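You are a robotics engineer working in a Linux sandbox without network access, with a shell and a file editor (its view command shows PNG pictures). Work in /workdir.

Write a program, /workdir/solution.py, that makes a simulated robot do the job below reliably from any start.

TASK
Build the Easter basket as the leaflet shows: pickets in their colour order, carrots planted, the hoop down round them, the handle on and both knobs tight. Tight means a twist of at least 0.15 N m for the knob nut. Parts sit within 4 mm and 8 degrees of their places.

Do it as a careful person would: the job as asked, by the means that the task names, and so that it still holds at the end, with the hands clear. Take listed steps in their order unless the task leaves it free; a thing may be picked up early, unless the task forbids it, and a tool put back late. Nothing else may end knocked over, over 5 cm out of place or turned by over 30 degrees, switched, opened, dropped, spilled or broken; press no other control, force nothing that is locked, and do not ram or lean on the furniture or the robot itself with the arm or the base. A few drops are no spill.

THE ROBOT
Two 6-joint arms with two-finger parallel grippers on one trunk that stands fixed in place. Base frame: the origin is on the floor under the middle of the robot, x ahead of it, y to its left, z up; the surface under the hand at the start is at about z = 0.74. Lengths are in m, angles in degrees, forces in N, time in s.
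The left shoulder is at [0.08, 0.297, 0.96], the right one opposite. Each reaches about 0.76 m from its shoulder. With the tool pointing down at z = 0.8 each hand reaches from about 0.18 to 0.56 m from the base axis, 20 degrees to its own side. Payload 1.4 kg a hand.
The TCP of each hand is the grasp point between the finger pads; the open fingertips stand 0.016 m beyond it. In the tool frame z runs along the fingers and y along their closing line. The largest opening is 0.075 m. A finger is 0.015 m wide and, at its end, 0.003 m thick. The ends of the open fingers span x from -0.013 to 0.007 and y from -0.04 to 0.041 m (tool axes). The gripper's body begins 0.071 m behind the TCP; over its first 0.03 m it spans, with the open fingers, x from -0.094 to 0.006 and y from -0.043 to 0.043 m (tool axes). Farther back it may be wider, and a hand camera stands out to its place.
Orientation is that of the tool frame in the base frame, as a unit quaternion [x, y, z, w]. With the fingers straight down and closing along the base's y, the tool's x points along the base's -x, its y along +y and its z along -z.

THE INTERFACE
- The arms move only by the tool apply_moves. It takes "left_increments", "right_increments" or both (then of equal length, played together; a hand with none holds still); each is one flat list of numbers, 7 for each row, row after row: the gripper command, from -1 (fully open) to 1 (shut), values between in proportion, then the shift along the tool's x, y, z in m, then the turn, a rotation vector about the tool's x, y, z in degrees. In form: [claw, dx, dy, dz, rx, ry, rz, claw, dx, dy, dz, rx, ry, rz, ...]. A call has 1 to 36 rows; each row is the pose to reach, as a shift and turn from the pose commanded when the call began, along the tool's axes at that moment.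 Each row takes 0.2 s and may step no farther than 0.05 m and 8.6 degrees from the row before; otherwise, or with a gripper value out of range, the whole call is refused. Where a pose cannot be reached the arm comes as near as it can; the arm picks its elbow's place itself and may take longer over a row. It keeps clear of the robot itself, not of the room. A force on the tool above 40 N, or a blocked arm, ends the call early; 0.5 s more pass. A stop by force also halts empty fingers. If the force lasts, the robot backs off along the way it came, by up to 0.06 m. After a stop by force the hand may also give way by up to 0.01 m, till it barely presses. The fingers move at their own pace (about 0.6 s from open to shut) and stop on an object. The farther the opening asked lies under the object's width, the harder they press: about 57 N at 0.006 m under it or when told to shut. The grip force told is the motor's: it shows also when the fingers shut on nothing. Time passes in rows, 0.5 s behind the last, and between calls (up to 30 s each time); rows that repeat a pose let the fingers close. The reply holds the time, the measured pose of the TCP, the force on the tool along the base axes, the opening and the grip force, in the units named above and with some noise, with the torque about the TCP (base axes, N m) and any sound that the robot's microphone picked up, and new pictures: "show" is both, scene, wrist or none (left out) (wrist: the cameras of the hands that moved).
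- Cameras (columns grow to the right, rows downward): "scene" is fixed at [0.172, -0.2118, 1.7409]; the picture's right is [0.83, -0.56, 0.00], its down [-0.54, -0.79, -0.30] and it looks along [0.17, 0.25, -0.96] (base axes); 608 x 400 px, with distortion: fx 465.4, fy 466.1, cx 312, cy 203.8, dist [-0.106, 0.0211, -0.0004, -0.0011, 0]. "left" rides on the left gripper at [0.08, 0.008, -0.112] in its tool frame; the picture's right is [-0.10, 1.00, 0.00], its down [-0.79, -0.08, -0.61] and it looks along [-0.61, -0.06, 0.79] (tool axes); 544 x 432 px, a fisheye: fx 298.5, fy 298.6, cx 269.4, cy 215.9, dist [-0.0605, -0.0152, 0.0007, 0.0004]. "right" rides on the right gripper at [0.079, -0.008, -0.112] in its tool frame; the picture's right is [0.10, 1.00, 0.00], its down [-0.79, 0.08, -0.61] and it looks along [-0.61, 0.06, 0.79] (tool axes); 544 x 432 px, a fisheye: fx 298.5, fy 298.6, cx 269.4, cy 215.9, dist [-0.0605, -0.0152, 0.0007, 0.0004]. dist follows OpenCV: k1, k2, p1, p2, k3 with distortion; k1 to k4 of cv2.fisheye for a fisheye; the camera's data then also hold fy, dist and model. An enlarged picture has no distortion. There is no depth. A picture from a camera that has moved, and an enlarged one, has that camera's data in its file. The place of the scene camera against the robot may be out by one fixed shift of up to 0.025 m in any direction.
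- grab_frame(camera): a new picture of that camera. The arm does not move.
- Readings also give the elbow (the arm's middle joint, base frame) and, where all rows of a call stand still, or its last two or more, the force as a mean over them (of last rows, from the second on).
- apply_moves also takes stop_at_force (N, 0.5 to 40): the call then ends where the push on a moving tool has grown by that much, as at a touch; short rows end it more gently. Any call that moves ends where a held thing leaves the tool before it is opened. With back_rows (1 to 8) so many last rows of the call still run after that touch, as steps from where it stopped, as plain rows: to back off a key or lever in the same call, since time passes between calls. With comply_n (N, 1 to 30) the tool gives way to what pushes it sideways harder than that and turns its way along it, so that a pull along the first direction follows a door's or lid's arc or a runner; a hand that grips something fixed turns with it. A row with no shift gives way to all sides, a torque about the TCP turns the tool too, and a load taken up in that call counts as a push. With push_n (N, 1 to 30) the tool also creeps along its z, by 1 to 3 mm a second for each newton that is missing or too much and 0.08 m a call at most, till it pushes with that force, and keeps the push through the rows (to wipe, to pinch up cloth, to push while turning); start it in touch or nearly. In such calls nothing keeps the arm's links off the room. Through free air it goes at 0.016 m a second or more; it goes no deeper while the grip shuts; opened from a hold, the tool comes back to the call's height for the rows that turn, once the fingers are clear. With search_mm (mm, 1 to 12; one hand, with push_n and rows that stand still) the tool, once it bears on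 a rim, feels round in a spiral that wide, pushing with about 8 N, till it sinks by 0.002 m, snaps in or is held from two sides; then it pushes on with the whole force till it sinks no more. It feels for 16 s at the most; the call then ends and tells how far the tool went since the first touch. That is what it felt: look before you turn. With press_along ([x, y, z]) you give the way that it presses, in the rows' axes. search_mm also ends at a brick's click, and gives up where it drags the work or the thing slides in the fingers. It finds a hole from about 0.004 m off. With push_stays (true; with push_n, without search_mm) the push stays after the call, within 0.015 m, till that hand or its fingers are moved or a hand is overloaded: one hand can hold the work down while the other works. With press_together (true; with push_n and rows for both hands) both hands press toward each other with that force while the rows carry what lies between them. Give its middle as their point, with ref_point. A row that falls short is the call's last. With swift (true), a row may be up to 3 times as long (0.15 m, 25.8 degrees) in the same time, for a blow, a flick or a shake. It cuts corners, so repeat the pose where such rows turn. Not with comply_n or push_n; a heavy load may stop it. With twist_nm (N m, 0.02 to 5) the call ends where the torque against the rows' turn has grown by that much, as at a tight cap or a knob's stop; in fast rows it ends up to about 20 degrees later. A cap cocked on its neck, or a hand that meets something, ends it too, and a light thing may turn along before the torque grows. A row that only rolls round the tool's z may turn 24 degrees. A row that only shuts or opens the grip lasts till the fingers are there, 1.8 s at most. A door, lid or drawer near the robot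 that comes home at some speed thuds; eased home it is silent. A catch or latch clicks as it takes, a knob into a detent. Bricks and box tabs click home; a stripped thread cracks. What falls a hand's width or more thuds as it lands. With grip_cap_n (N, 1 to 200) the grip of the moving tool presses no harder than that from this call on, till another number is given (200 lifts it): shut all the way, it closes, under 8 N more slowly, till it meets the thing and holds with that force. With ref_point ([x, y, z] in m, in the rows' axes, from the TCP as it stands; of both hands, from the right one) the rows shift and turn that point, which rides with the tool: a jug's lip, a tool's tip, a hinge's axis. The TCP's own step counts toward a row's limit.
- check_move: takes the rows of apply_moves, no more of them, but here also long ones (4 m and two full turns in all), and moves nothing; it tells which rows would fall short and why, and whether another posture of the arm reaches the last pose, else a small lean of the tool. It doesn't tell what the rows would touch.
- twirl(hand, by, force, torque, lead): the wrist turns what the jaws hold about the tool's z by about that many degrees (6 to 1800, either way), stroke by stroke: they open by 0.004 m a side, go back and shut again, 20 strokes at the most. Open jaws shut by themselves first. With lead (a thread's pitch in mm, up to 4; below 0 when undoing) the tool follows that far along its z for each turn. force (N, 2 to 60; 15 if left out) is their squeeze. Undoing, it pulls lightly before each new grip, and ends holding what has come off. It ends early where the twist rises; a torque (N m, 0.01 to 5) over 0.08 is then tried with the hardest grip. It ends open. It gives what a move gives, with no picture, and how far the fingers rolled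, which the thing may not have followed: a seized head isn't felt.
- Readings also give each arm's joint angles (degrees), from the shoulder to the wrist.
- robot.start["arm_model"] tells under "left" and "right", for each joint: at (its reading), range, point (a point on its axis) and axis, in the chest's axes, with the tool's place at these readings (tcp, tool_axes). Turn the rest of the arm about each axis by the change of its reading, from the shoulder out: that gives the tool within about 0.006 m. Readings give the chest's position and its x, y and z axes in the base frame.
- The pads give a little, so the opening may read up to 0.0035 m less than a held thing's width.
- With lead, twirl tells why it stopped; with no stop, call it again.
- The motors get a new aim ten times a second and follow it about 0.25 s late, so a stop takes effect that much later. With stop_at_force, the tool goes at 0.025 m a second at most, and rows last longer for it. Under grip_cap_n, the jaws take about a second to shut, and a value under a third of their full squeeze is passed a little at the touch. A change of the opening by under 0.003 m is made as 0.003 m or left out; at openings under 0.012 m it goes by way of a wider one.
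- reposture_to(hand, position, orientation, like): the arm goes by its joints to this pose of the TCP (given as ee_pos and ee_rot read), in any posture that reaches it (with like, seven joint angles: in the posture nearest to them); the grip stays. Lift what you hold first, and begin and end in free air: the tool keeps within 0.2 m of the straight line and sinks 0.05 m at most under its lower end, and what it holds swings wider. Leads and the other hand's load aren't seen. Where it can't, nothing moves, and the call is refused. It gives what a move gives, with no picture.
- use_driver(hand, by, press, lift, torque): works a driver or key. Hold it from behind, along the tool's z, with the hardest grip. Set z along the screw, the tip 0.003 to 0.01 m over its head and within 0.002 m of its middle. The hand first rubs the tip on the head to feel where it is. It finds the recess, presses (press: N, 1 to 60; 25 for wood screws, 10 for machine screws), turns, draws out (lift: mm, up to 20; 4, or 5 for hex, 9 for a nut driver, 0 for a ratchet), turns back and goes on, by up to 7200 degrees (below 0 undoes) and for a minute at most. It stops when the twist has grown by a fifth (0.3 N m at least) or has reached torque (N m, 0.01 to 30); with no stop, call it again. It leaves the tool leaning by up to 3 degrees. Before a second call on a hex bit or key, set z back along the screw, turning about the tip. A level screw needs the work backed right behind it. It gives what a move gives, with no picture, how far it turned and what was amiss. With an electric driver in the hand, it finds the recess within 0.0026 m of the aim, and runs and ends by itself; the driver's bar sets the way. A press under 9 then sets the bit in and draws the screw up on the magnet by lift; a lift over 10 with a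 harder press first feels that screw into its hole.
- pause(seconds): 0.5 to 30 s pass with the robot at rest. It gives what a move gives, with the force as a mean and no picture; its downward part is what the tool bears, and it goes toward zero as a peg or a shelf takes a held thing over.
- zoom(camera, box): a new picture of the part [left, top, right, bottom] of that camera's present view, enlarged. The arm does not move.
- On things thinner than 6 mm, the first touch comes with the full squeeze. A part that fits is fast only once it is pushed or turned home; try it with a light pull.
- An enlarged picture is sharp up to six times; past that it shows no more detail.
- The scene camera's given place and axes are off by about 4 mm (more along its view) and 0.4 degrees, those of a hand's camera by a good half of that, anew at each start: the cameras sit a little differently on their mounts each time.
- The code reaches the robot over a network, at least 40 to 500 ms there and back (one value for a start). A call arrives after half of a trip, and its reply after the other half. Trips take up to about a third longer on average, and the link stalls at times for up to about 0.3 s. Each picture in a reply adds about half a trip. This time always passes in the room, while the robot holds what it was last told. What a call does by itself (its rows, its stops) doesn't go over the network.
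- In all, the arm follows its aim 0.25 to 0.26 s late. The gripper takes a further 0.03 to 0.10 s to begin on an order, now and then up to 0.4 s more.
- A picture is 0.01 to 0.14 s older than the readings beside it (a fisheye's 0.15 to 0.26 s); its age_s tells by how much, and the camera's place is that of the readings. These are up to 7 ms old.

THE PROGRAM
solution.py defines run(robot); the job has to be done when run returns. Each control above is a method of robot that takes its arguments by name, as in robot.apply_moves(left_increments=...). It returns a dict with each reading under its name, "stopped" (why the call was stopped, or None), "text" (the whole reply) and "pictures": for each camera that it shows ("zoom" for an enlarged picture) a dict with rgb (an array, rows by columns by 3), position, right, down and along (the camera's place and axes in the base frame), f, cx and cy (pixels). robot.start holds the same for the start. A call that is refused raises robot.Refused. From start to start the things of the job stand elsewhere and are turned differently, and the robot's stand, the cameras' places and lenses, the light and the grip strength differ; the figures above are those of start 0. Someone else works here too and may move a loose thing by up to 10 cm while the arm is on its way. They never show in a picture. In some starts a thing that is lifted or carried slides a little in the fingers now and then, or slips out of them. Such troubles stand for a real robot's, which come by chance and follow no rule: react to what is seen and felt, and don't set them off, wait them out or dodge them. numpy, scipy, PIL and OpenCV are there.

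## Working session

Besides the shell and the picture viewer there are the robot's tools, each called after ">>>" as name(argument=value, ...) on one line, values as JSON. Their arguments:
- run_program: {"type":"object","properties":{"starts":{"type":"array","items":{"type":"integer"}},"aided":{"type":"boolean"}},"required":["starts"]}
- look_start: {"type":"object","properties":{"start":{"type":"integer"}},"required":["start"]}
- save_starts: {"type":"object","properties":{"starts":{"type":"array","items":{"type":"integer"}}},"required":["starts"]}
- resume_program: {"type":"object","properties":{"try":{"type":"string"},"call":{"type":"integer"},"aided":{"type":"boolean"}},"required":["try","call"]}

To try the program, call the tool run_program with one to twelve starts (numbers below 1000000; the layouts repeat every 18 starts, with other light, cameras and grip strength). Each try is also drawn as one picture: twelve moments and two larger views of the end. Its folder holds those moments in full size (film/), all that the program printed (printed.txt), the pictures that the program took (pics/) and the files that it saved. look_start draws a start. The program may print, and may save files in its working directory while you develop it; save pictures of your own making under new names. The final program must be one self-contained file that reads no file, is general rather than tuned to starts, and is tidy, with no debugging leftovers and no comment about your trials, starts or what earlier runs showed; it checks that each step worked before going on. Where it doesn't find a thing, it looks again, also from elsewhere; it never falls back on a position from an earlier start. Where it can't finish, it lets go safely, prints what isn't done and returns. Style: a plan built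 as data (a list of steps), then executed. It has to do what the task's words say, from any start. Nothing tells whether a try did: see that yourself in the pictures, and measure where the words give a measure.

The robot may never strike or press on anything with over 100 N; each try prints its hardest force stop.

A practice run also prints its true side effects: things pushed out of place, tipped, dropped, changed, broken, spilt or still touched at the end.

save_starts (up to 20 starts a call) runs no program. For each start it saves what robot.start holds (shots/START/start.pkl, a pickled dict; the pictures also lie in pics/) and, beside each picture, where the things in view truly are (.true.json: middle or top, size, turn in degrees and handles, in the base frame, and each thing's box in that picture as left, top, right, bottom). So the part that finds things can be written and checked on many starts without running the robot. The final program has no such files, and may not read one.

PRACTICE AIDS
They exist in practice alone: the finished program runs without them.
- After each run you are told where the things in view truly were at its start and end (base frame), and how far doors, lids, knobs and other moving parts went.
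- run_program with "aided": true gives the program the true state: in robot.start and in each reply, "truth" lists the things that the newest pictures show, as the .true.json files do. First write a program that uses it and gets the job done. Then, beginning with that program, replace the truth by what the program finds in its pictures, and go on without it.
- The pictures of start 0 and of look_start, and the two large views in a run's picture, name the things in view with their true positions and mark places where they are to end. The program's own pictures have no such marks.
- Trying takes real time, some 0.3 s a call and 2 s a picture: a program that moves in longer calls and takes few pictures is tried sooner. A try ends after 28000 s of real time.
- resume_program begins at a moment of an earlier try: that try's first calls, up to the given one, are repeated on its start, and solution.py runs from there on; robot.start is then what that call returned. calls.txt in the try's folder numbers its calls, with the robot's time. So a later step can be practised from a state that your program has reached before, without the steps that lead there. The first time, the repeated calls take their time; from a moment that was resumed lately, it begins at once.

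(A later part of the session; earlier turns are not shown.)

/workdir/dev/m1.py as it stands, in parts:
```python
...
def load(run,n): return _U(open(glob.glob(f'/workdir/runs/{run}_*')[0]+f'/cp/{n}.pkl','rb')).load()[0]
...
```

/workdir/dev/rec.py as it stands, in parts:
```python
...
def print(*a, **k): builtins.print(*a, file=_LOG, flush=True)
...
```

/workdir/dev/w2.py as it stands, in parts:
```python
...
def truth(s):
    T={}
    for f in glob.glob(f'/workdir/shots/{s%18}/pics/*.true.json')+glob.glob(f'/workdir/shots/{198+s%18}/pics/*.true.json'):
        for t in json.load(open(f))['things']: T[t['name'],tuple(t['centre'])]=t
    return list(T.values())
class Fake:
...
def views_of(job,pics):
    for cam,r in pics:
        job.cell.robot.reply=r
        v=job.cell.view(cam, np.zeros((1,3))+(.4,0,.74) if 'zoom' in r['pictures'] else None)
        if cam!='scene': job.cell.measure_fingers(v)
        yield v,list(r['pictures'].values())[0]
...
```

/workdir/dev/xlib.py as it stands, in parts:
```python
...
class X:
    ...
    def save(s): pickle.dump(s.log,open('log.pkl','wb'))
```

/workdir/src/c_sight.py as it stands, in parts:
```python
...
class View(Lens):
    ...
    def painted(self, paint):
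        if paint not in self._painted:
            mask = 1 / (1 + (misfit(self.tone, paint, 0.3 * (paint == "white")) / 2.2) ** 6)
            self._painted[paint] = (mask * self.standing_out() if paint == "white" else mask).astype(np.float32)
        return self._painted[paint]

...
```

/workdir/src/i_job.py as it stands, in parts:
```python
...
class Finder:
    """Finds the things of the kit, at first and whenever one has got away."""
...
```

```bash
cd /workdir; cat src/c_sight.py
```

```text
# ---------------------------------------------------------------- pictures

# A paint is a stretch in (log red/green, log blue/green) against the table's, its spread, and a range of log brightness.
PAINTS = {
    "wood": ((0.21, -0.28), (0.30, -0.42), 0.04, (-0.6, 1.1)),
    "brass": ((0.16, -0.35), (0.28, -0.80), 0.07, (-0.9, 1.2)),
    "rack": ((0.22, -0.06), (0.40, -0.30), 0.04, (-1.4, 0.2)),
    "carrot": ((0.44, -0.16), (0.72, -0.70), 0.06, (-1.2, 0.9)),
    "green": ((-0.35, -0.40), (-0.62, -0.55), 0.13, (-1.4, 0.8)),
    "blue": ((-0.32, 0.26), (-0.48, 0.42), 0.09, (-0.9, 1.0)),
    "yellow": ((0.14, -0.75), (0.26, -1.35), 0.08, (-0.9, 1.0)),
    "pink": ((0.40, 0.22), (0.53, 0.12), 0.065, (-0.9, 1.0)),
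    "lilac": ((0.20, 0.42), (0.29, 0.31), 0.06, (-0.9, 1.0)),
    "white": ((0.01, 0.01), (0.09, -0.08), 0.035, (-0.2, 2.0)),
    "finger": ((0.0, 0.06), (0.12, -0.08), 0.07, (-2.5, -0.3)),
}
DIRECTIONS = 12


def tones(rgb):
    light = np.log(rgb + 6.0)
    return np.stack([light[..., 0] - light[..., 1], light[..., 2] - light[..., 1], light.mean(-1)], -1)


def misfit(tone, paint, shade=0.0):
    """How many spreads a tone lies from a paint; shade admits faces that are that much darker."""
    (u, v), (u1, v1), spread, (dark, bright) = PAINTS[paint]
    x, y, light = tone[..., 0] - u, tone[..., 1] - v, tone[..., 2]
    part = np.clip((x * (u1 - u) + y * (v1 - v)) / ((u1 - u) ** 2 + (v1 - v) ** 2), 0, 1)
    light = np.maximum(dark - shade - light, 0) + np.maximum(light - bright, 0)
    return np.sqrt(((x - part * (u1 - u)) ** 2 + (y - part * (v1 - v)) ** 2) / spread ** 2 + (light / 0.1) ** 2)


def sampled(image, pixels):
    flat = pixels.astype(np.float32).reshape(-1, pixels.shape[-2], 2)
    out = cv2.remap(image, flat, None, cv2.INTER_LINEAR, borderMode=cv2.BORDER_REPLICATE)
    return out.reshape(pixels.shape[:-1] + image.shape[2:])


class Lens:
    def __init__(self, picture):
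        self.focal = np.array([picture["f"], picture.get("fy", picture["f"])], float)
        self.centre = np.array([picture["cx"], picture["cy"]], float)
        self.model, self.dist = picture.get("model"), picture.get("dist")
        self.size = np.array(picture["rgb"].shape[1::-1])
        u, _, v = np.linalg.svd(np.array([picture["right"], picture["down"], picture["along"]]).T)
        self.told = pose(u @ v, picture["position"])

    def project(self, points):
        x, y, z, k = points[..., 0], points[..., 1], points[..., 2], self.dist
        if self.model == "fisheye":
            r = np.hypot(x, y) + 1e-12
            angle = np.minimum(np.arctan2(r, z), 1.3)
            a2 = angle * angle
            scale = angle * (1 + a2 * (k[0] + a2 * (k[1] + a2 * (k[2] + a2 * k[3])))) / r
            u, v = x * scale, y * scale
        else:
            u, v = x / np.maximum(z, 1e-3), y / np.maximum(z, 1e-3)
            if self.model:
                r2 = np.minimum(u * u + v * v, 2.0)
                scale = 1 + r2 * (k[0] + r2 * (k[1] + r2 * k[4]))
                u, v = (u * scale + 2 * k[2] * u * v + k[3] * (r2 + 2 * u * u),
                        v * scale + k[2] * (r2 + 2 * v * v) + 2 * k[3] * u * v)
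        return np.stack([u, v], -1) * self.focal + self.centre

    def shows(self, points, border=3):
        pixels = self.project(points)
        inside = ((pixels > border) & (pixels < self.size - 1 - border)).all(-1)
        return inside & (points[..., 2] > 0.53 * np.linalg.norm(points, axis=-1))


class View(Lens):
    def __init__(self, camera, picture, balance):
        super().__init__(picture)
        self.camera, self.balance = camera, balance
        self.rgb = cv2.GaussianBlur(picture["rgb"].astype(np.float32), (0, 0), 0.7)
        self.tone = (tones(self.rgb) - balance).astype(np.float32)
        self._painted, self._borders = {}, {}

    def painted(self, paint):
        if paint not in self._painted:
            mask = 1 / (1 + (misfit(self.tone, paint, 0.3 * (paint == "white")) / 2.2) ** 6)
            self._painted[paint] = (mask * self.standing_out() if paint == "white" else mask).astype(np.float32)
        return self._painted[paint]

    def standing_out(self):
        """Where the view is brighter than the lit table, or than the grey close by."""
        def level(image, angle):
            return cv2.morphologyEx(image, cv2.MORPH_OPEN, np.ones((int(self.focal[0] * angle),) * 2, np.uint8))

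        light, (wide, close) = cv2.GaussianBlur(self.tone[..., 2], (0, 0), 1.0), (0.06, 0.045) if self.camera == "scene" else (0.3, 0.13)
        grey = cv2.erode((misfit(self.tone, "white", 0.5) < 3).astype(np.uint8), np.ones((7, 7), np.uint8))
        ground = np.minimum(np.maximum(level(light, wide), -0.15) + 0.14, level(np.where(grey, light, 9), close) + 0.2)
        return np.clip((light - ground) / 0.16, 0, 1)

    def borders(self, paint, reach):
        """For each direction, how near a pixel is to a border of that paint facing that way (half size)."""
        if (paint, reach) not in self._borders:
            smooth = cv2.GaussianBlur(self.painted(paint), (0, 0), 1.0)
            dx, dy = (cv2.Sobel(smooth, cv2.CV_32F, *d, scale=-1 / 8) for d in ((1, 0), (0, 1)))
            strength = np.hypot(dx, dy) + 1e-6
            disc = cv2.getStructuringElement(cv2.MORPH_ELLIPSE, (reach // 2 * 2 + 1,) * 2)
            maps = []
            for a in np.arange(DIRECTIONS) * 2 * np.pi / DIRECTIONS:
                facing = np.clip(((dx * float(np.cos(a)) + dy * float(np.sin(a))) / strength - 0.75) * 6, 0, 1)
                edge = cv2.dilate(np.minimum(strength * 7, 1) * facing, np.ones((2, 2), np.uint8))[::2, ::2]
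                edge = cv2.GaussianBlur(cv2.dilate(edge, disc), (0, 0), 0.3 + reach / 4)
                maps.append(np.pad(edge, 1))
            self._borders[paint, reach] = np.array(maps)
        return self._borders[paint, reach]


def table_tone(picture):
    """The commonest greyish tone on the work area."""
    lens = Lens(picture)
    grid = np.stack(np.meshgrid(np.arange(0.25, 0.6, 0.012), np.arange(-0.3, 0.25, 0.012), [TABLE]), -1)
    points = carry(inverse(lens.told), grid.reshape(-1, 3))
    image = cv2.GaussianBlur(picture["rgb"].astype(np.float32), (0, 0), 1.0)
    found = tones(sampled(image, lens.project(points)))
    found = found[lens.shows(points) | (lens.shows(points).sum() < 30)]
    lit = found[:, 2] > min(np.log(62), np.percentile(found[:, 2], 80) - 0.2)
    found = found[lit & (abs(found[:, :2] - np.median(found[lit, :2], 0)) < 0.17).all(1)]
    near = np.linalg.norm((found[:, None] - found) / (0.03, 0.03, 0.15), axis=-1) < 1
    return found[near[near.sum(1).argmax()]].mean(0)


# ---------------------------------------------------------------- fitting shapes to pictures

class Outline:
    """The samples of a shape's outline that a view should show, with the shape at `place` in its axes.

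    `others` may hide it: each is a shape, its pose, and whether that is given in the first shape's axes.
    """

    def __init__(self, view, shape, place, others, limit, margin=1.5 * MM):
        index, outward = shape.outline(inverse(place)[:3, 3])
        points = carry(place, shape.point[index])
        keep, behind = view.shows(points), np.full((2, len(index)), np.inf)
        self.whole = len(index)
        for k, (other, at, rides) in enumerate([(shape, place, False), *others]):
            rows = np.flatnonzero(keep)
            keep[rows], depths = self._sights(shape, index[rows], points[rows], other, place @ at if rides else at, margin if k else None)
            behind[:, rows] = np.minimum(behind[:, rows], depths)
        keep &= shape.rim[index] | (behind[0] <= behind[1])
        self.count = int(keep.sum())
        chosen = np.flatnonzero(keep)
        if self.count > limit:
            chosen = chosen[np.sort(np.random.default_rng(0).permutation(self.count)[:limit])]
        index, outward = index[chosen], outward[chosen]
        self.point, self.paint, self.rim = shape.point[index], shape.paint[index], shape.rim[index]
        self.owner, self.face = shape.owner[index], shape.face[index]
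        self.pixel = view.project(carry(place, self.point))
        along = unit(view.project(carry(place, self.point + 0.1 * MM * shape.tangent[index])) - self.pixel)
        normal = along[:, ::-1] * (1, -1)
        out = view.project(carry(place, self.point + 0.1 * MM * outward)) - self.pixel
        self.normal = normal * np.sign((normal * out).sum(1))[:, None]
        self.scale = np.linalg.norm(out, axis=1) / (0.1 * MM)
        moved = [view.project(carry(nudged(place, step), self.point)) - self.pixel for step in np.eye(6) * 1e-5]
        self.slope = (np.stack(moved, -1) * self.normal[..., None]).sum(1) / 1e-5
        self.swell = ((view.project(carry(place, self.point * shape.swelling)) - self.pixel) * self.normal).sum(1)

    @staticmethod
    def _sights(shape, index, points, other, at, margin):
        """Which samples the other shape leaves in sight, and how far behind each it shows another paint, and the same."""
        back = inverse(at)
        eye, rays = back[:3, 3], points @ back[:3, :3].T
        length = np.linalg.norm(rays, axis=1)
        free, depths = np.ones(len(index), bool), np.full((2, len(index)), np.inf)
        for k, solid in enumerate(other.solids):
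            to = solid.middle - eye
            near = np.flatnonzero(to @ to - (rays @ to / length) ** 2 < (solid.radius + 6 * MM) ** 2)
            if margin is None:
                near = near[shape.owner[index[near]] != k]
            if len(near):
                enter, leave = solid.crossing(eye, rays[near], 0.3 * MM if margin is None else margin)
                free[near[(enter < leave) & (enter < 1 - (1 * MM + 2 * (margin or 0)) / length[near]) & (enter > 0)]] = False
                same = (shape.paint[index[near]] == solid.paint).astype(int)
                met = (enter < leave) & (np.where(same, leave, enter) > 1)
                depths[same, near] = np.minimum(depths[same, near], np.where(met, enter, np.inf))
        return free, depths

    def doubt(self, spread):
        return np.sqrt(np.maximum((self.slope @ spread * self.slope).sum(1), 1e-9))

    def candidates(self, view, reach):
        """Along each sample's normal: where colour steps lie (pixels), and how well each suits its paint."""
        steps = np.arange(-reach - 3, reach + 4)
        lines = self.pixel[:, None] + self.normal[:, None] * steps[:, None]
        side = (self.normal[:, ::-1] * (1, -1))[:, None]
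        colour = np.mean([sampled(view.rgb, lines + k * side) for k in (-1.5, 0, 1.5)], axis=0)
        change = colour[:, 2:] - colour[:, :-2]
        change = np.sqrt(((change - 0.5 * change.mean(-1, keepdims=True)) ** 2).sum(-1))
        before, here, after = change[:, 1:-3], change[:, 2:-2], change[:, 3:-1]
        offset = steps[3:-3] + 0.5 * (before - after) / np.minimum(before - 2 * here + after, -1e-6)
        tone = tones(colour) - view.balance
        inner, outer = tone[:, :-6], tone[:, 6:]
        contrast = np.linalg.norm((inner - outer) * (1.5, 1.5, 1), axis=-1)
        score = ((here >= before) & (here > after)) * np.clip((contrast - 0.05) / 0.15, 0, 1)
        score = score * np.clip(here / (change.max(1, keepdims=True) * 0.25 + 2.5), 0, 1)
        self.blind = np.zeros(len(score), bool)
        for paint in set(self.paint):
            rows = self.paint == paint
            sides = np.array([inner[rows, reach], outer[rows, reach]])
            self.blind[rows] = ((misfit(sides, paint) < 2.5) & ((sides[..., 2] > 0.1) | (paint != "white"))).all(0)
            better = misfit(outer[rows], paint) - misfit(inner[rows], paint)
            brighter = (inner[rows, :, 2] - outer[rows, :, 2]) * (5 * self.rim[rows, None] - 2 * (paint == "finger"))
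            suits = np.clip(0.5 + np.clip(better / 2, -1, 1.5) + np.clip(brighter, -0.5, 0.7), 0.03, 1)
            score[rows] *= suits / (1 + (misfit(inner[rows], paint, 0.6) / 3.5) ** 4)
        return np.where(score > 0, offset, 0), score


class Fit:
    """A shape's pose in a camera's axes, and what the picture alone tells of a further nudge."""

    def __init__(self, place, information=None, pull=None, share=0.0, fair=0.0, count=0, seen=0.0):
        self.place, self.information, self.pull = place, information, pull
        self.share, self.fair, self.count, self.seen = share, fair, count, seen

    def surprise(self, expected, spread, looser):
        """How much less the picture disagrees with the expected pose once that is doubted more (chi squared)."""
        pull = self.pull - self.information @ gap(self.place, expected)
        tight, loose = (pull @ c @ np.linalg.solve(self.information @ c + np.eye(6), pull) for c in (spread, spread + looser))
        return loose - tight


def search(view, shape, guess, spread, others, rng):
    """Coarse poses of a shape whose place is too unsure for its edges to be followed."""
    outline = Outline(view, shape, guess, others, 120)
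    if outline.count < 8:
        return [guess]
    doubt = np.percentile(outline.doubt(spread), 75)
    if doubt < 3:
        return [guess]
    values, axes = np.linalg.eigh(spread)
    root = axes * np.sqrt(np.maximum(values, 0))
    bins = np.round(np.arctan2(outline.normal[:, 1], outline.normal[:, 0]) / (2 * np.pi) * DIRECTIONS)
    bins = bins.astype(int) % DIRECTIONS
    draws, width = rng.normal(size=(1500, 6)) * 1.2, 0.35
    for reach in [r for r in (16, 8, 4) if r < doubt * 0.7] + [2, 2]:
        steps = draws @ root.T
        points = Rotation.from_rotvec(steps[:, 3:]).as_matrix() @ outline.point.T + steps[:, :3, None]
        cell = np.rint(view.project(carry(guess, points.transpose(0, 2, 1))) / 2).astype(int) + 1
        score = -0.004 * (draws ** 2).sum(1)
        for paint in set(outline.paint):
            maps, rows = view.borders(paint, reach), outline.paint == paint
            u, v = (np.clip(cell[:, rows, k], 0, maps.shape[2 - k] - 1) for k in (0, 1))
            score += maps[bins[rows], v, u].sum(1) / len(bins)
        best = draws[np.argsort(-score)[:25]]
        width = min(width, 0.7 * reach / doubt)
        noise = rng.normal(size=(700, 6)) * width * rng.choice((0.5, 1, 2.5), (700, 1))
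        draws = np.vstack([best, best[rng.integers(0, 25, 700)] + noise])
    starts = [best[0]]
    for draw in best[1:]:
        if len(starts) < 2 and np.abs(outline.slope @ root @ (draw - starts[0])).mean() > 4:
            starts.append(draw)
    return [nudged(guess, root @ draw) for draw in starts]


def follow(view, shape, start, guess, spread, others):
    """Pull the shape's outline onto the picture's edges; the seventh unknown is its girth."""
    place, prior, girth = start, block_diag(np.linalg.inv(spread + np.eye(6) * 1e-12), 1), 0.0
    for reach, widths in ((12, (5, 4, 3, 2.5)), (7, (2.5, 2, 1.5)), (4, (1.5, 1.2, 1, 1))):
        outline = Outline(view, shape, place, others, 450)
        if outline.count < 8:
            return Fit(place, count=outline.count)
        offset, score = outline.candidates(view, reach)
        variance = (0.5 ** 2 + (0.12 * MM * outline.scale) ** 2) * max(1, len(score) / 60)
        home, step, slope = np.r_[gap(place, guess), 0], np.r_[np.zeros(6), girth], np.c_[outline.slope, outline.swell]
        for width in widths:
            width = np.hypot(width, 0.12 * MM * outline.scale)[:, None]
            like = score * np.exp(-0.5 * ((offset - (slope @ step)[:, None]) / width) ** 2)
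            weight = like / (like.sum(1, keepdims=True) + 0.15) / variance[:, None]
            information = slope.T * weight.sum(1) @ slope
            pull = slope.T @ (weight * offset).sum(1)
            step = np.linalg.solve(information + prior, pull + prior @ home)
        place, girth = nudged(place, step[:6]), step[6]
    shared = information[:6, 6] / (information[6, 6] + 1)
    pull, information = pull[:6] - shared * pull[6], information[:6, :6] - np.outer(shared, information[6, :6])
    found, worth = np.minimum(like.max(1) * 1.5, 1), np.where((outline.paint == "white") & ~outline.rim, 0.3, 1)
    fit = Fit(place, information, pull - information @ step[:6], found @ worth / worth.sum(),
              found @ worth / (np.maximum(found, ~outline.blind) @ worth + 1e-6), outline.count, outline.count / outline.whole)
    fit.outline, fit.like = outline, like
    return fit


def track(view, shape, guess, spread, others=()):
    starts = search(view, shape, guess, spread, others, np.random.default_rng(1))
    return max((follow(view, shape, s, guess, spread, others) for s in starts), key=lambda fit: fit.share)


# ---------------------------------------------------------------- searching the table

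GRID = 4 * MM
AREA = np.stack(np.meshgrid(np.arange(0.12, 0.78, GRID), np.arange(-0.52, 0.46, GRID), indexing="ij"), -1)


def cell_of(points):
    """The indices into AREA of these points."""
    index = np.rint((points[..., :2] - AREA[0, 0]) / GRID).astype(int)
    return tuple(np.clip(index[..., k], 0, AREA.shape[k] - 1) for k in (0, 1))


def stencil(kind, rest):
    """Points on a resting thing's paint and points just round it, with the weight of each."""
    rng, skin = np.random.default_rng(0), kind.shape.skin
    on = carry(rest, skin[np.min([s.distance(skin) for s in kind.shape.solids if s.paint == kind.paint], 0) < 0.1 * MM])
    round_it = rng.uniform(on.min(0) - 12 * MM, on.max(0) + 12 * MM, (1500, 3))
    round_it[:, 2] = np.median(on[:, 2])
    apart = cKDTree(on[:, :2]).query(round_it[:, :2])[0]
    on, round_it = rng.permutation(on)[:70], round_it[(apart > 7 * MM) & (apart < 12 * MM)][:50]
    return np.vstack([on, round_it]), np.r_[np.full(len(on), 1 / len(on)), np.full(len(round_it), -1 / len(round_it))]


def likely_poses(view, camera, paint, kind, rests, allowed, count=4):
    """Where in the allowed part of AREA the paint in a view best suits a thing that lies in one of these ways."""
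    mask, back, margin = cv2.GaussianBlur(paint, (0, 0), 1.2), inverse(camera), 32

    @functools.lru_cache(maxsize=None)
    def layer(level):
        points = carry(back, np.dstack([AREA, np.full(allowed.shape, TABLE + level * GRID)]))
        return np.pad(sampled(mask, view.project(points)) * view.shows(points), margin)

    best, poses, which = np.zeros(allowed.shape, np.float32), [], np.zeros(allowed.shape, int)
    for rest in rests:
        points, weights = stencil(kind, rest)
        period = 360 / len(kind.variants) if abs(rest[2, 2]) > 0.999 else 360
        for yaw in np.arange(0, period, 6 * MM / np.linalg.norm(points[:, :2], axis=1).max() / DEG):
            score = np.zeros_like(best)
            for (i, j, level), weight in zip(np.rint(carry(about("z", yaw), points) / GRID).astype(int), weights):
                score += float(weight) * layer(level)[margin + i:, margin + j:][:best.shape[0], :best.shape[1]]
            which[score > best], best = len(poses), np.maximum(best, score)
            poses.append(about("z", yaw) @ rest)
    best, found = best * allowed, []
    while len(found) < count and best.max() > 0.3:
        peak = np.unravel_index(best.argmax(), best.shape)
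        found.append(shift(*AREA[peak], TABLE) @ poses[which[peak]])
        best[np.linalg.norm(AREA - AREA[peak], axis=-1) < 20 * MM] = 0
    return found


class Poll:
    """Several views vote on how a thing lies: a pixel's vote is 1 on its paint, 0 where it may be hidden, else below 0."""

    def __init__(self, kind, floor):
        self.kind, self.floor, self.sights, rng = kind, floor, [], np.random.default_rng(0)
        faces = np.vstack([solid.faces for solid in kind.shape.solids]) - kind.shape.middle
        paints = np.array([kind.paints.index(solid.paint) for solid in kind.shape.solids for _ in solid.faces])
        normals = np.cross(faces[:, 1] - faces[:, 0], faces[:, 2] - faces[:, 0])
        areas = np.cumsum(np.linalg.norm(normals, axis=1))
        chosen = rng.permutation(np.searchsorted(areas, np.linspace(0, areas[-1], 400, endpoint=False)))
        self.points = (rng.dirichlet((1, 1, 1), len(chosen))[..., None] * faces[chosen]).sum(1)
        self.normals, self.paints = unit(normals[chosen]), paints[chosen]

    def add(self, view, camera, votes):
        pixels_per_mm = view.focal[0] * MM / (camera[2, 3] - TABLE)
        blurred = {mm: [cv2.GaussianBlur(image, (0, 0), mm * pixels_per_mm) for image in votes] for mm in (3, 1.5, 0.7)}
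        self.sights.append((view, camera, blurred))

    def votes(self, points, paints, blur):
        above = points[..., 2] > self.floor[cell_of(points)]
        for view, camera, blurred in self.sights:
            seen = carry(inverse(camera), points)
            votes = np.choose(paints, [sampled(image, view.project(seen)) for image in blurred[blur]])
            yield votes * view.shows(seen) * above, unit(points - camera[:3, 3])

    def tally(self, turns, places, blur, count):
        """The votes that the thing's silhouettes gather at each of these poses, and the most that they could."""
        points = self.points[:count] @ turns.transpose(0, 2, 1) + places[:, None]
        normals = self.normals[:count] @ turns.transpose(0, 2, 1)
        areas = [(votes, abs((normals * rays).sum(-1))) for votes, rays in self.votes(points, self.paints[:count], blur)]
        return sum((votes * area).mean(1) for votes, area in areas), sum(area.mean(1) for _, area in areas)

    def gathered(self, at):
        return self.tally(at[None, :3, :3], carry(at, [self.kind.shape.middle]), 0.7, None)[0][0]

    def winner(self):
        """The pose with the most votes, and their mean there."""
        rng = np.random.default_rng(0)
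        cells = np.concatenate([np.dstack([AREA, np.full(AREA.shape[:2], TABLE + z)]) for z in np.arange(0.002, 0.2, GRID)])
        votes = sum(votes for votes, _ in self.votes(cells, self.paints.max(), 1.5))
        cells = cells.reshape(-1, 3)[np.argsort(-votes, None)[:len(self.kind.shape.skin)]]
        turns = Rotation.random(30000, random_state=0).as_matrix()
        anchors = rng.choice(self.points[self.paints == self.paints.max()], len(turns))
        places = rng.choice(cells, len(turns)) - (turns @ anchors[..., None])[..., 0]
        for blur, rivals, count, stride in ((3, 300, 50, 8 * MM), (1.5, 40, 120, 4 * MM), (0.7, 6, 400, 2 * MM)):
            kept = np.argsort(-self.tally(turns, places, blur, count)[0])[:rivals]
            turns = np.vstack([turns[kept], turns[kept] * (1, -1, -1)])
            places, scores = np.vstack([places[kept]] * 2), np.full(2 * rivals, -np.inf)
            for _ in range(int(200 / blur)):
                shifts, spins = rng.normal(size=(2, len(turns), 3)) * stride * rng.uniform(size=(2, len(turns), 1)) ** 2
                spins[:, 2] *= 4 if self.kind.shape.size < SMALL else 1
                tried = turns @ Rotation.from_rotvec(spins * 3 / self.kind.shape.size).as_matrix(), places + shifts
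                gathered = self.tally(*tried, blur, count)[0]
                better = gathered > scores
                turns[better], places[better], scores[better] = tried[0][better], tried[1][better], gathered[better]
        scores, most = self.tally(turns, places, blur, count)
        best = np.argmax(scores * (1 + 0.01 * turns[:, 2, 2]))
        return pose(turns[best], places[best]) @ shift(*-self.kind.shape.middle), scores[best] / most[best]
```

View /workdir/v/a.png

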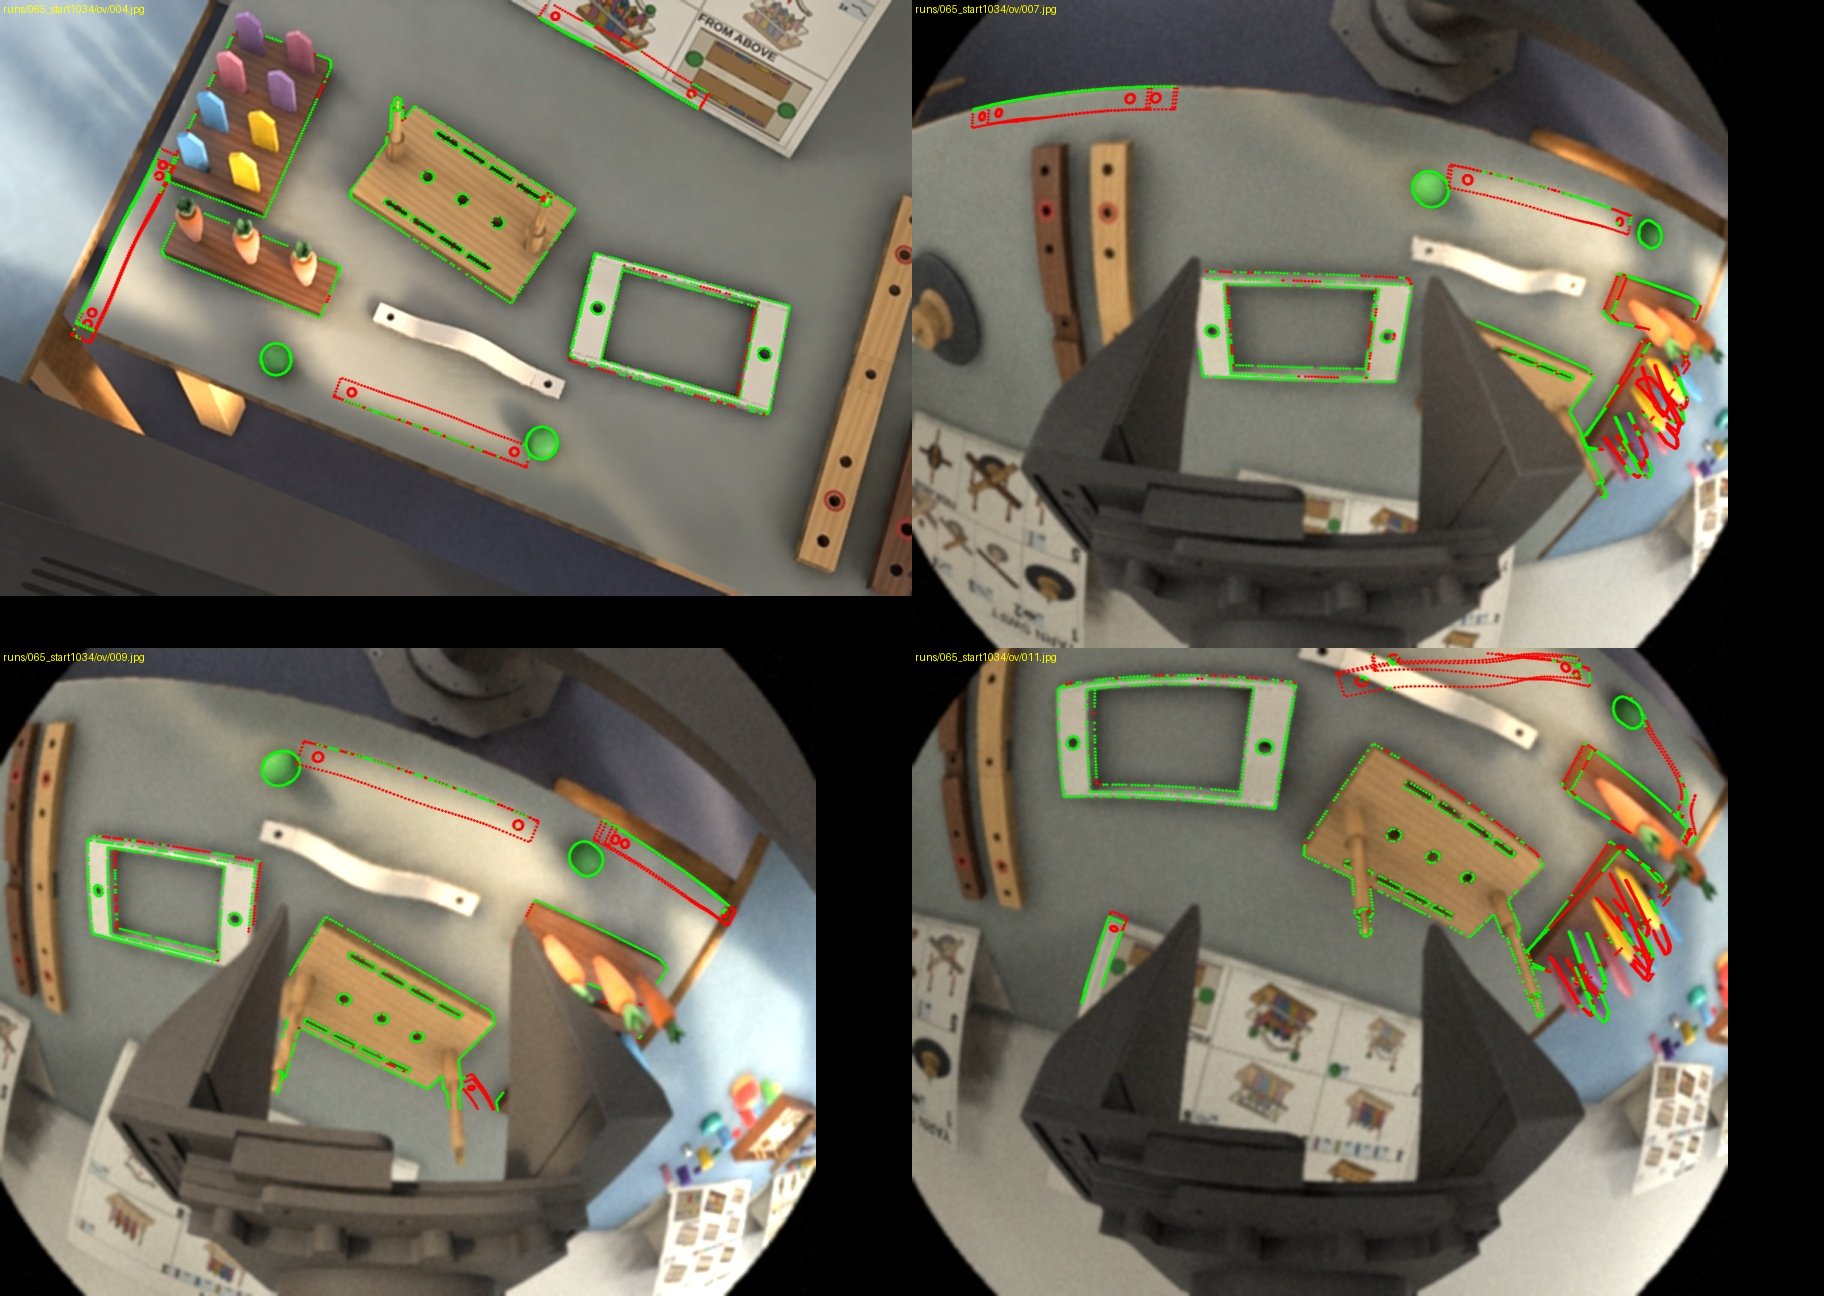

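```bash
cd /workdir; ls dev | tr '\n' ' '; cat dev/rec.py; head -20 dev/q2.py; ls runs | wc -l; du -sh runs; df -h /workdir | tail -1; grep -l "survey" dev/*.py
```

```text
_cfg.py a1.py a2.py a3.py a4.py b1.py b2.py b3.py c1.py c2.py c3.py c4.py cal.pkl cam0.py d1.py ds.pkl dv.py e1.py e2.py e3.py e4.py ed.py f1.py f2.py f3.py g1.py h1.py h2.py h3.py h4.py h5.py h6.py h7.py h8.py h9.py hk1.py k1.py k2.py k3.py k4.py k5.py kin0.py log.py m1.py m2.py m3.py m4.py m5.py probe.npy probe2.pkl q1.py q10.py q11.py q2.py q3.py q4.py q5.py q6.py q7.py q8.py q9.py rec.py replay.py setup.py t1.py t2.py t3.py t4.py t5.py t6.py t7.py t8.py ts.py txt.py u1.py u2.py u3.py u4.py views.pkl w1.py w2.py w3.py w4.py w5.py w6.py w7.py w8.py x1.py x2.py x3.py x4.py x5.py xlib.py y1.py y2.py y3.py y4.py y5.py y6.py y7.py y8.py y9.py 

# ---- dev harness
import pickle, time, traceback, os, json, glob
np.set_printoptions(precision=3, suppress=True, linewidth=170)
U6 = np.r_[[MM] * 3, [DEG] * 3]
import builtins
_LOG = open('log.txt', 'w')
def print(*a, **k): builtins.print(*a, file=_LOG, flush=True)
class Rec:
    def __init__(s, robot):
        s.r, s.start, s.Refused, s.n, s.t0, s.busy = robot, robot.start, robot.Refused, 0, time.time(), 0
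        s.f = open('rec.pkl', 'wb'); pickle.dump(('start', {}, robot.start), s.f); s.truth = robot.start.get('truth'); s.last = robot.start
    def __getattr__(s, m):
        if m.startswith('__'): raise AttributeError(m)
        def call(**kw):
            t = time.time(); s.n += 1
            r = getattr(s.r, m)(**kw); s.busy += time.time() - t
            pickle.dump((m, kw, r), s.f); s.f.flush()
            if r.get('truth'): s.truth = r['truth']
            if 'clock' in r and 'left_ee_pos' in r: s.last = r
            odd = [l for l in r['text'].split('\n') if l and not l.startswith(('clock', 'left', 'right', 'chest', 'every row', 'stops so far'))]
            if r.get('stopped') or (odd and m not in ('zoom', 'grab_frame')): print('   [%d] %s' % (s.n, m), r.get('stopped'), ' | '.join(odd)[:400])
            return r
        return call
    def __reduce__(s): return (int, (0,))
def dump_fit(cell, view, node, shape, fit, before):
    name = getattr(node, 'name', '?')
    g = gap(before, fit.place) / U6
    print('   [%d] see %s %s share %.2f/%.2f n %d moved %s' % (cell.robot.n, view.camera[0], name, fit.share, fit.fair, fit.count, g.round(1)))
    if hasattr(fit, 'outline'):
        if not hasattr(view, 'im'): view.im = cv2.resize(np.clip(view.rgb * 1.25, 0, 255).astype(np.uint8), None, fx=1.5, fy=1.5, interpolation=cv2.INTER_CUBIC)
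        for p, l in zip(fit.outline.pixel, fit.like.max(1)):
            cv2.circle(view.im, tuple((((p + .5) * 1.5 - .5) * 16).round().astype(int).tolist()), 12, (0, 255, 0) if l > .4 else (255, 0, 0), -1, cv2.LINE_AA, 4)
        os.makedirs('ov', exist_ok=True); cv2.imwrite('ov/%03d.jpg' % cell.robot.n, view.im[..., ::-1])
_fit = Cell.fit
def _logged_fit(self, view, node, shape, *a, **k):
    before = self.belief.expect(self.cameras[view.camera], node)[0]
    fit = _fit(self, view, node, shape, *a, **k)
    if fit.count >= 15 and (node not in self.hands.values() or fit.share < .7): dump_fit(self, view, node, shape, fit, before)
    return fit
Cell.fit = _logged_fit
def true_things(s):
    T = {}
    for f in glob.glob(f'/workdir/shots/{s % 18}/pics/*.true.json'):
        for t in json.load(open(f))['things']: T[t['name'], tuple(t['centre'])] = t
    return list(T.values())
def start_no(): return int(os.getcwd().split('start')[-1])
def compare(cell, s):
    T = true_things(s); out = []
    for t in cell.things:
        c = [np.array(u['centre']) for u in T if u['name'].endswith(t.name)]
        if c: out.append((t.name, round(min(np.linalg.norm(t.middle() - u) for u in c) / MM, 1) if t.found else None))
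    return out
import sys, os; os.makedirs('/tmp/q', exist_ok=True); os.chdir('/tmp/q')
exec(open('/workdir/solution.py').read()); P=builtins.print
class R: start = {}; Refused = Exception
def why(job, th, seat, tag):
    G=th.kind.grasps; V=th.kind.variants
    for h in job.hands:
        c=reach_costs(h,[seat],G,V)[0]; cl=job.cell.cloud(h,th); out=[]
        for g in range(len(G)):
            vs=[v for v in range(len(V)) if np.isfinite(c[g,v])]
            if vs:
                cs=[c[g,v]+crowding(job.cell,h,th,seat,G[g],V[v],cl) for v in vs]
                out.append('%d%s:%.1f'%(g,'*'*G[g].rough,min(cs)))
        P('  ',tag,h.name,' '.join(out))
for f in sys.argv[1:]:
    job = restore(R, '/workdir/runs/' + f); b = job.base
    k=min(job.undone()); todo=[g for g in job.seats[k] if g not in job.fitted]
    g,th=job.next_part(todo)
    P(f,'base',b.pose()[:2,3],'%.0f'%yaw_of(b.pose()),th.name,th.pose()[:3,3],'in',th.parent and th.parent.name,'goal',g.pose()[:3,3], [(t.name,t.pose()[:2,3].round(2).tolist(),round(yaw_of(t.pose()))) for t in job.loose[1:3]])
    if th.parent in job.hands:
        h=th.parent; gr=copy.copy(h.grasp); gr.at=inverse(th.at); P('  held', (gap(h.grasp.at, gr.at)/U6).round(1), 'slack now', h.slack(h.pose()))
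78
9.5G	runs
/dev/vda        252G   13G   69G  16% /
dev/w2.py
dev/x3.py
dev/y1.py
```

```bash
cd /workdir; cat dev/w2.py dev/replay.py dev/y3.py dev/y1.py | cut -c1-220; ls shots | tr '\n' ' '; ls shots/198 shots/198/pics; for r in runs/*; do [ -f $r/rec.pkl ] && echo -n "$(basename $r) "; done
```

```text
"""collect survey views with calibrated camera poses"""
from dv import *
def truth(s):
    T={}
    for f in glob.glob(f'/workdir/shots/{s%18}/pics/*.true.json')+glob.glob(f'/workdir/shots/{198+s%18}/pics/*.true.json'):
        for t in json.load(open(f))['things']: T[t['name'],tuple(t['centre'])]=t
    return list(T.values())
class Fake:
    Refused=KeyError
    def __init__(s,start): s.start=start
    def __getattr__(s,m): return lambda **k: s.reply
def views_of(job,pics):
    for cam,r in pics:
        job.cell.robot.reply=r
        v=job.cell.view(cam, np.zeros((1,3))+(.4,0,.74) if 'zoom' in r['pictures'] else None)
        if cam!='scene': job.cell.measure_fingers(v)
        yield v,list(r['pictures'].values())[0]
if __name__=='__main__':
  out=[]
  for d in sorted(glob.glob('runs/012*')+glob.glob('runs/036*')+glob.glob('runs/041*')+glob.glob('runs/046*')):
    f=open(d+'/rec.pkl','rb'); start=pickle.load(f)[2]; pics=[]
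    for n in range(19):
        try: m,kw,r=pickle.load(f)
        except EOFError: break
        if m in('zoom','grab_frame') and (kw['camera']=='scene' or m=='grab_frame'): pics.append((kw['camera'],r))
    if len(pics)<7: continue
    job=Finder(Fake(start)); cell=job.cell
    for rep in range(2):
        for v,p in views_of(job,pics[:9]):
            for t in sorted(job.loose,key=lambda t:not t.found):
                if t.found: cell.measure(v,t)
                elif cell.spot(v,t,KIT_AREA,t.kind.rests[:1]):
                    for r in cell.things: r.found|=r.rides_on(t)
            if rep:
                s=int(d.split('start')[1]); T=truth(s); poses={}
                for i,t in enumerate(job.loose):
                    if t.found: poses[i]=t.pose()
                    else:
                        u=[u for u in T if u['name'].endswith(t.name)][0]; poses[i]=lying(*u['centre'][:2],u['yaw'])
                out.append(dict(run=d[5:],cam=v.camera,pic=p,bal=v.balance,at=cell.cameras[v.camera].pose(),poses=poses))
    print(d,[t.name for t in job.loose if not t.found],flush=True)
  pickle.dump(out,open('dev/views.pkl','wb'))
"""replay.py NNN_startS until [hook.py] [solution]: run a solution (default: the run's own) on the recorded replies of that run (in /tmp/rp)"""
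import sys,glob,pickle,os,shutil
d=f'/workdir/runs/{sys.argv[1]}'; f=open(d+'/rec.pkl','rb'); until=int(sys.argv[2]); hook=open(sys.argv[3]).read() if len(sys.argv)>3 and sys.argv[3]!='-' else ''
src=open(sys.argv[4] if len(sys.argv)>4 else d+'/solution.py').read()
w='/tmp/rp/'+os.path.basename(d); shutil.rmtree(w,ignore_errors=True); os.makedirs(w); os.chdir(w)
import types; m=types.ModuleType('sol'); sys.modules['sol']=m; G=m.__dict__; exec(compile(src,'solution.py','exec'),G)
class R:
    class Refused(Exception): pass
    start=pickle.load(f)[2]; n=0
    def __getattr__(s,name):
        def call(**kw):
            s.n+=1
            try: m,k,r=pickle.load(f)
            except EOFError: raise G['Enough']
            if m!=name or s.n>until: print('ended at',s.n,name,m); raise G['Enough']
            return r
        return call
G['checkpoint']=lambda job:None; G['RUN']=sys.argv[1]
exec(hook,G)
G['run'](R())
if 'finish' in G: G['finish']()
def run(robot):
    if FROM: job = restore(robot, '/workdir/runs/' + FROM)
    else: job = Builder(Rec(robot), PLAN)
    drive(job, lambda: (job.work(), job.stand_back()))
def run(robot):
    f = Finder(Rec(robot)); t = time.time()
    try: f.survey()
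    except Trouble as e: builtins.print(e)
    c = compare(f.cell, start_no()); print(c)
    builtins.print('calls', f.cell.robot.n, 'real %.0f busy %.0f' % (time.time() - t, f.cell.robot.busy), 'worst', sorted(c, key=lambda x: -(x[1] or 999))[:3])
0 1 10 11 12 13 14 15 16 17 198 199 2 200 201 202 203 204 205 206 207 208 209 210 211 212 213 214 215 216 217 218 219 220 221 222 223 224 225 226 227 228 229 230 231 232 233 234 235 236 237 3 4 5 6 7 8 9 shots/198:
pics
start.pkl

shots/198/pics:
000_left.json
000_left.png
000_left.true.json
000_right.json
000_right.png
000_right.true.json
000_scene.json
000_scene.png
000_scene.true.json
008_start5 009_start5 010_start5 011_start23 011_start5 014_start0 014_start1 015_start5 016_start5 018_start5 019_start5 036_start0 036_start11 036_start2 036_start3 036_start4 036_start8 037_start0 038_start0 039_start0 040_start0 041_start54 041_start57 041_start63 041_start67 042_start54 043_start54 044_start54 045_start54 046_start109 046_start110 046_start111 046_start112 046_start117 046_start121 049_start1010 049_start1012 049_start1017 049_start1018 049_start1021 049_start1024 050_start13 051_start13 052_start13 054_start13 055_start1021 056_start1012 057_start1012 058_start1012 059_start1018 060_start1030 060_start1031 060_start1035 060_start1036 060_start1039 060_start1043 061_start1036 062_start1036 063_start1036 064_start1026 064_start1033 064_start1037 064_start1040 065_start1027 065_start1028 065_start1034 065_start1041 
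```

```bash
cd /workdir; cat dev/dv.py | head -20; cat > dev/s1.py <<'E'
"""collect survey views of all recorded starts with calibrated camera poses -> dev/views2.pkl"""
from dv import *
from w2 import truth, Fake, views_of
import multiprocessing as mp
def one(d):
    f=open(d+'/rec.pkl','rb'); start=pickle.load(f)[2]; pics=[]
    if start['clock']>0.5: return []
    for n in range(19):
        try: m,kw,r=pickle.load(f)
        except EOFError: break
        if m in('zoom','grab_frame') and (kw['camera']=='scene' or m=='grab_frame'): pics.append((kw['camera'],r))
    if len(pics)<7: return []
    return [(d[5:],start,pics[:9])]
if __name__=='__main__':
    seen={}
    for d in sorted(glob.glob('runs/*'),reverse=True):
        s=int(d.split('start')[1])
        if s not in seen and os.path.exists(d+'/rec.pkl'):
            r=one(d)
            if r: seen[s]=r[0]
    print(len(seen),sorted(seen))
    os.makedirs('dev/sv',exist_ok=True)
    for s,r in seen.items(): pickle.dump(r,open('dev/sv/%d.pkl'%s,'wb'))
    R=[]
    for s in range(18):
        R+=[(np.hypot(*t['centre'][:2]),t['centre'][0],t['centre'][1],t['name']) for t in truth(s) if any(t['name'].endswith(k) for k in('base','rack','hoop','handle','nut'))]
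    print(sorted(R)[-4:], min(r[1] for r in R), max(r[1] for r in R), min(r[2] for r in R), max(r[2] for r in R))
E
python3 dev/s1.py; python3 -c "
import json;print([ (t['name'],t['centre']) for t in json.load(open('/workdir/shots/8/pics/000_scene.true.json'))['things']][:30])"
```

```text
import glob,pickle,json,sys,time
for f in sorted(glob.glob('/workdir/src/[a-y]_*.py')): exec(compile(open(f).read(),f,'exec'),globals())
from PIL import Image
sys.path.insert(0,"/workdir"); from sheet import sheet
np.set_printoptions(precision=4,suppress=True,linewidth=170)
def xload(run): return [l for l in pickle.load(open(run+'/log.pkl','rb')) if l[0]=='pic']
def rd(r,h): return pose(Rotation.from_quat(r[h+'_ee_rot']).as_matrix(),r[h+'_ee_pos'])
def cam_spread(place,dp,da):
    """covariance of object nudges from a camera error dp (m), da (deg) about a point 0.13 ahead"""
    J=np.array([gap(place,shift(0,0,.13)@nudged(np.eye(4),e*1e-5)@shift(0,0,-.13)@place)/1e-5 for e in np.eye(6)]).T
    return J@np.diag([dp]*3+[da*DEG]*3)**2@J.T
def draw(view,items,k=2,gain=1.25):
    im=cv2.resize(np.clip(view.rgb*gain,0,255).astype(np.uint8),None,fx=k,fy=k,interpolation=cv2.INTER_CUBIC)
    for sh,place,oth,col in items:
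        o=Outline(view,sh,place,oth,5000)
        for p in o.pixel: cv2.circle(im,tuple((((p+.5)*k-.5)*16).round().astype(int).tolist()),10,col,-1,cv2.LINE_AA,4)
    return im
def recs(run):
    out=[];f=open(f'/workdir/runs/{run}/rec.pkl','rb')
    while True:
[('basket base', [0.491, 0.006, 0.816]), ('pink picket', [0.516, 0.252, 0.791]), ('yellow picket', [0.472, 0.2, 0.791]), ('blue picket', [0.428, 0.252, 0.791]), ('lilac picket', [0.56, 0.252, 0.791]), ('lilac picket', [0.516, 0.2, 0.791]), ('blue picket', [0.472, 0.252, 0.791]), ('yellow picket', [0.428, 0.2, 0.791]), ('pink picket', [0.56, 0.2, 0.791]), ('felt carrot', [0.363, 0.224, 0.798]), ('felt carrot', [0.363, 0.168, 0.798]), ('felt carrot', [0.363, 0.112, 0.798]), ('basket hoop', [0.448, -0.224, 0.747]), ('basket handle', [0.36, -0.05, 0.757]), ('knob nut', [0.285, 0.11, 0.752]), ('knob nut', [0.304, -0.141, 0.752])]Traceback (most recent call last):
  File "/workdir/dev/s1.py", line 18, in <module>
    if s not in seen and os.path.exists(d+'/rec.pkl'):
                         ^^
NameError: name 'os' is not defined. Did you mean: 's'? Or did you forget to import 'os'?
```

```bash
cd /workdir; sed -i 's/^import multiprocessing as mp/import os/' dev/s1.py; python3 dev/s1.py
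cat > dev/s2.py <<'E'
from dv import *
from w2 import truth, Fake, views_of
name,start,pics=pickle.load(open('dev/sv/1034.pkl','rb'))
job=Finder(Fake(start)); ims=[]
for k,(v,p) in enumerate(views_of(job,pics)):
    if k in (1,4):
        ims.append(np.vstack([cv2.resize(i,(600,480)) for i in (v.rgb.astype(np.uint8),np.dstack([v.painted('white')*255]*3).astype(np.uint8))]))
        if k==1: print(v.tone[228,313],v.tone[255,290],v.tone[300,450], v.balance)
Image.fromarray(np.hstack(ims)).save('v/a.png')
E
python3 dev/s2.py
```

```text
39 [0, 1, 2, 3, 4, 5, 8, 11, 13, 54, 57, 63, 67, 109, 110, 111, 112, 117, 121, 1010, 1012, 1017, 1018, 1021, 1024, 1026, 1027, 1028, 1030, 1031, 1033, 1034, 1035, 1036, 1037, 1039, 1040, 1041, 1043]
[(np.float64(0.6234933840867921), 0.562, -0.27, 'basket hoop'), (np.float64(0.6321115407900728), 0.586, -0.237, 'basket hoop'), (np.float64(0.6429961119633617), 0.638, -0.08, 'knob nut'), (np.float64(0.6492495668077107), 0.618, -0.199, 'knob nut')] 0.191 0.638 -0.387 0.219
[ 0.0815 -0.0589  0.7835] [ 0.0483 -0.0766  0.4506] [-0.0085  0.0019  0.1361] [ 0.0102 -0.0664  4.5379]
```

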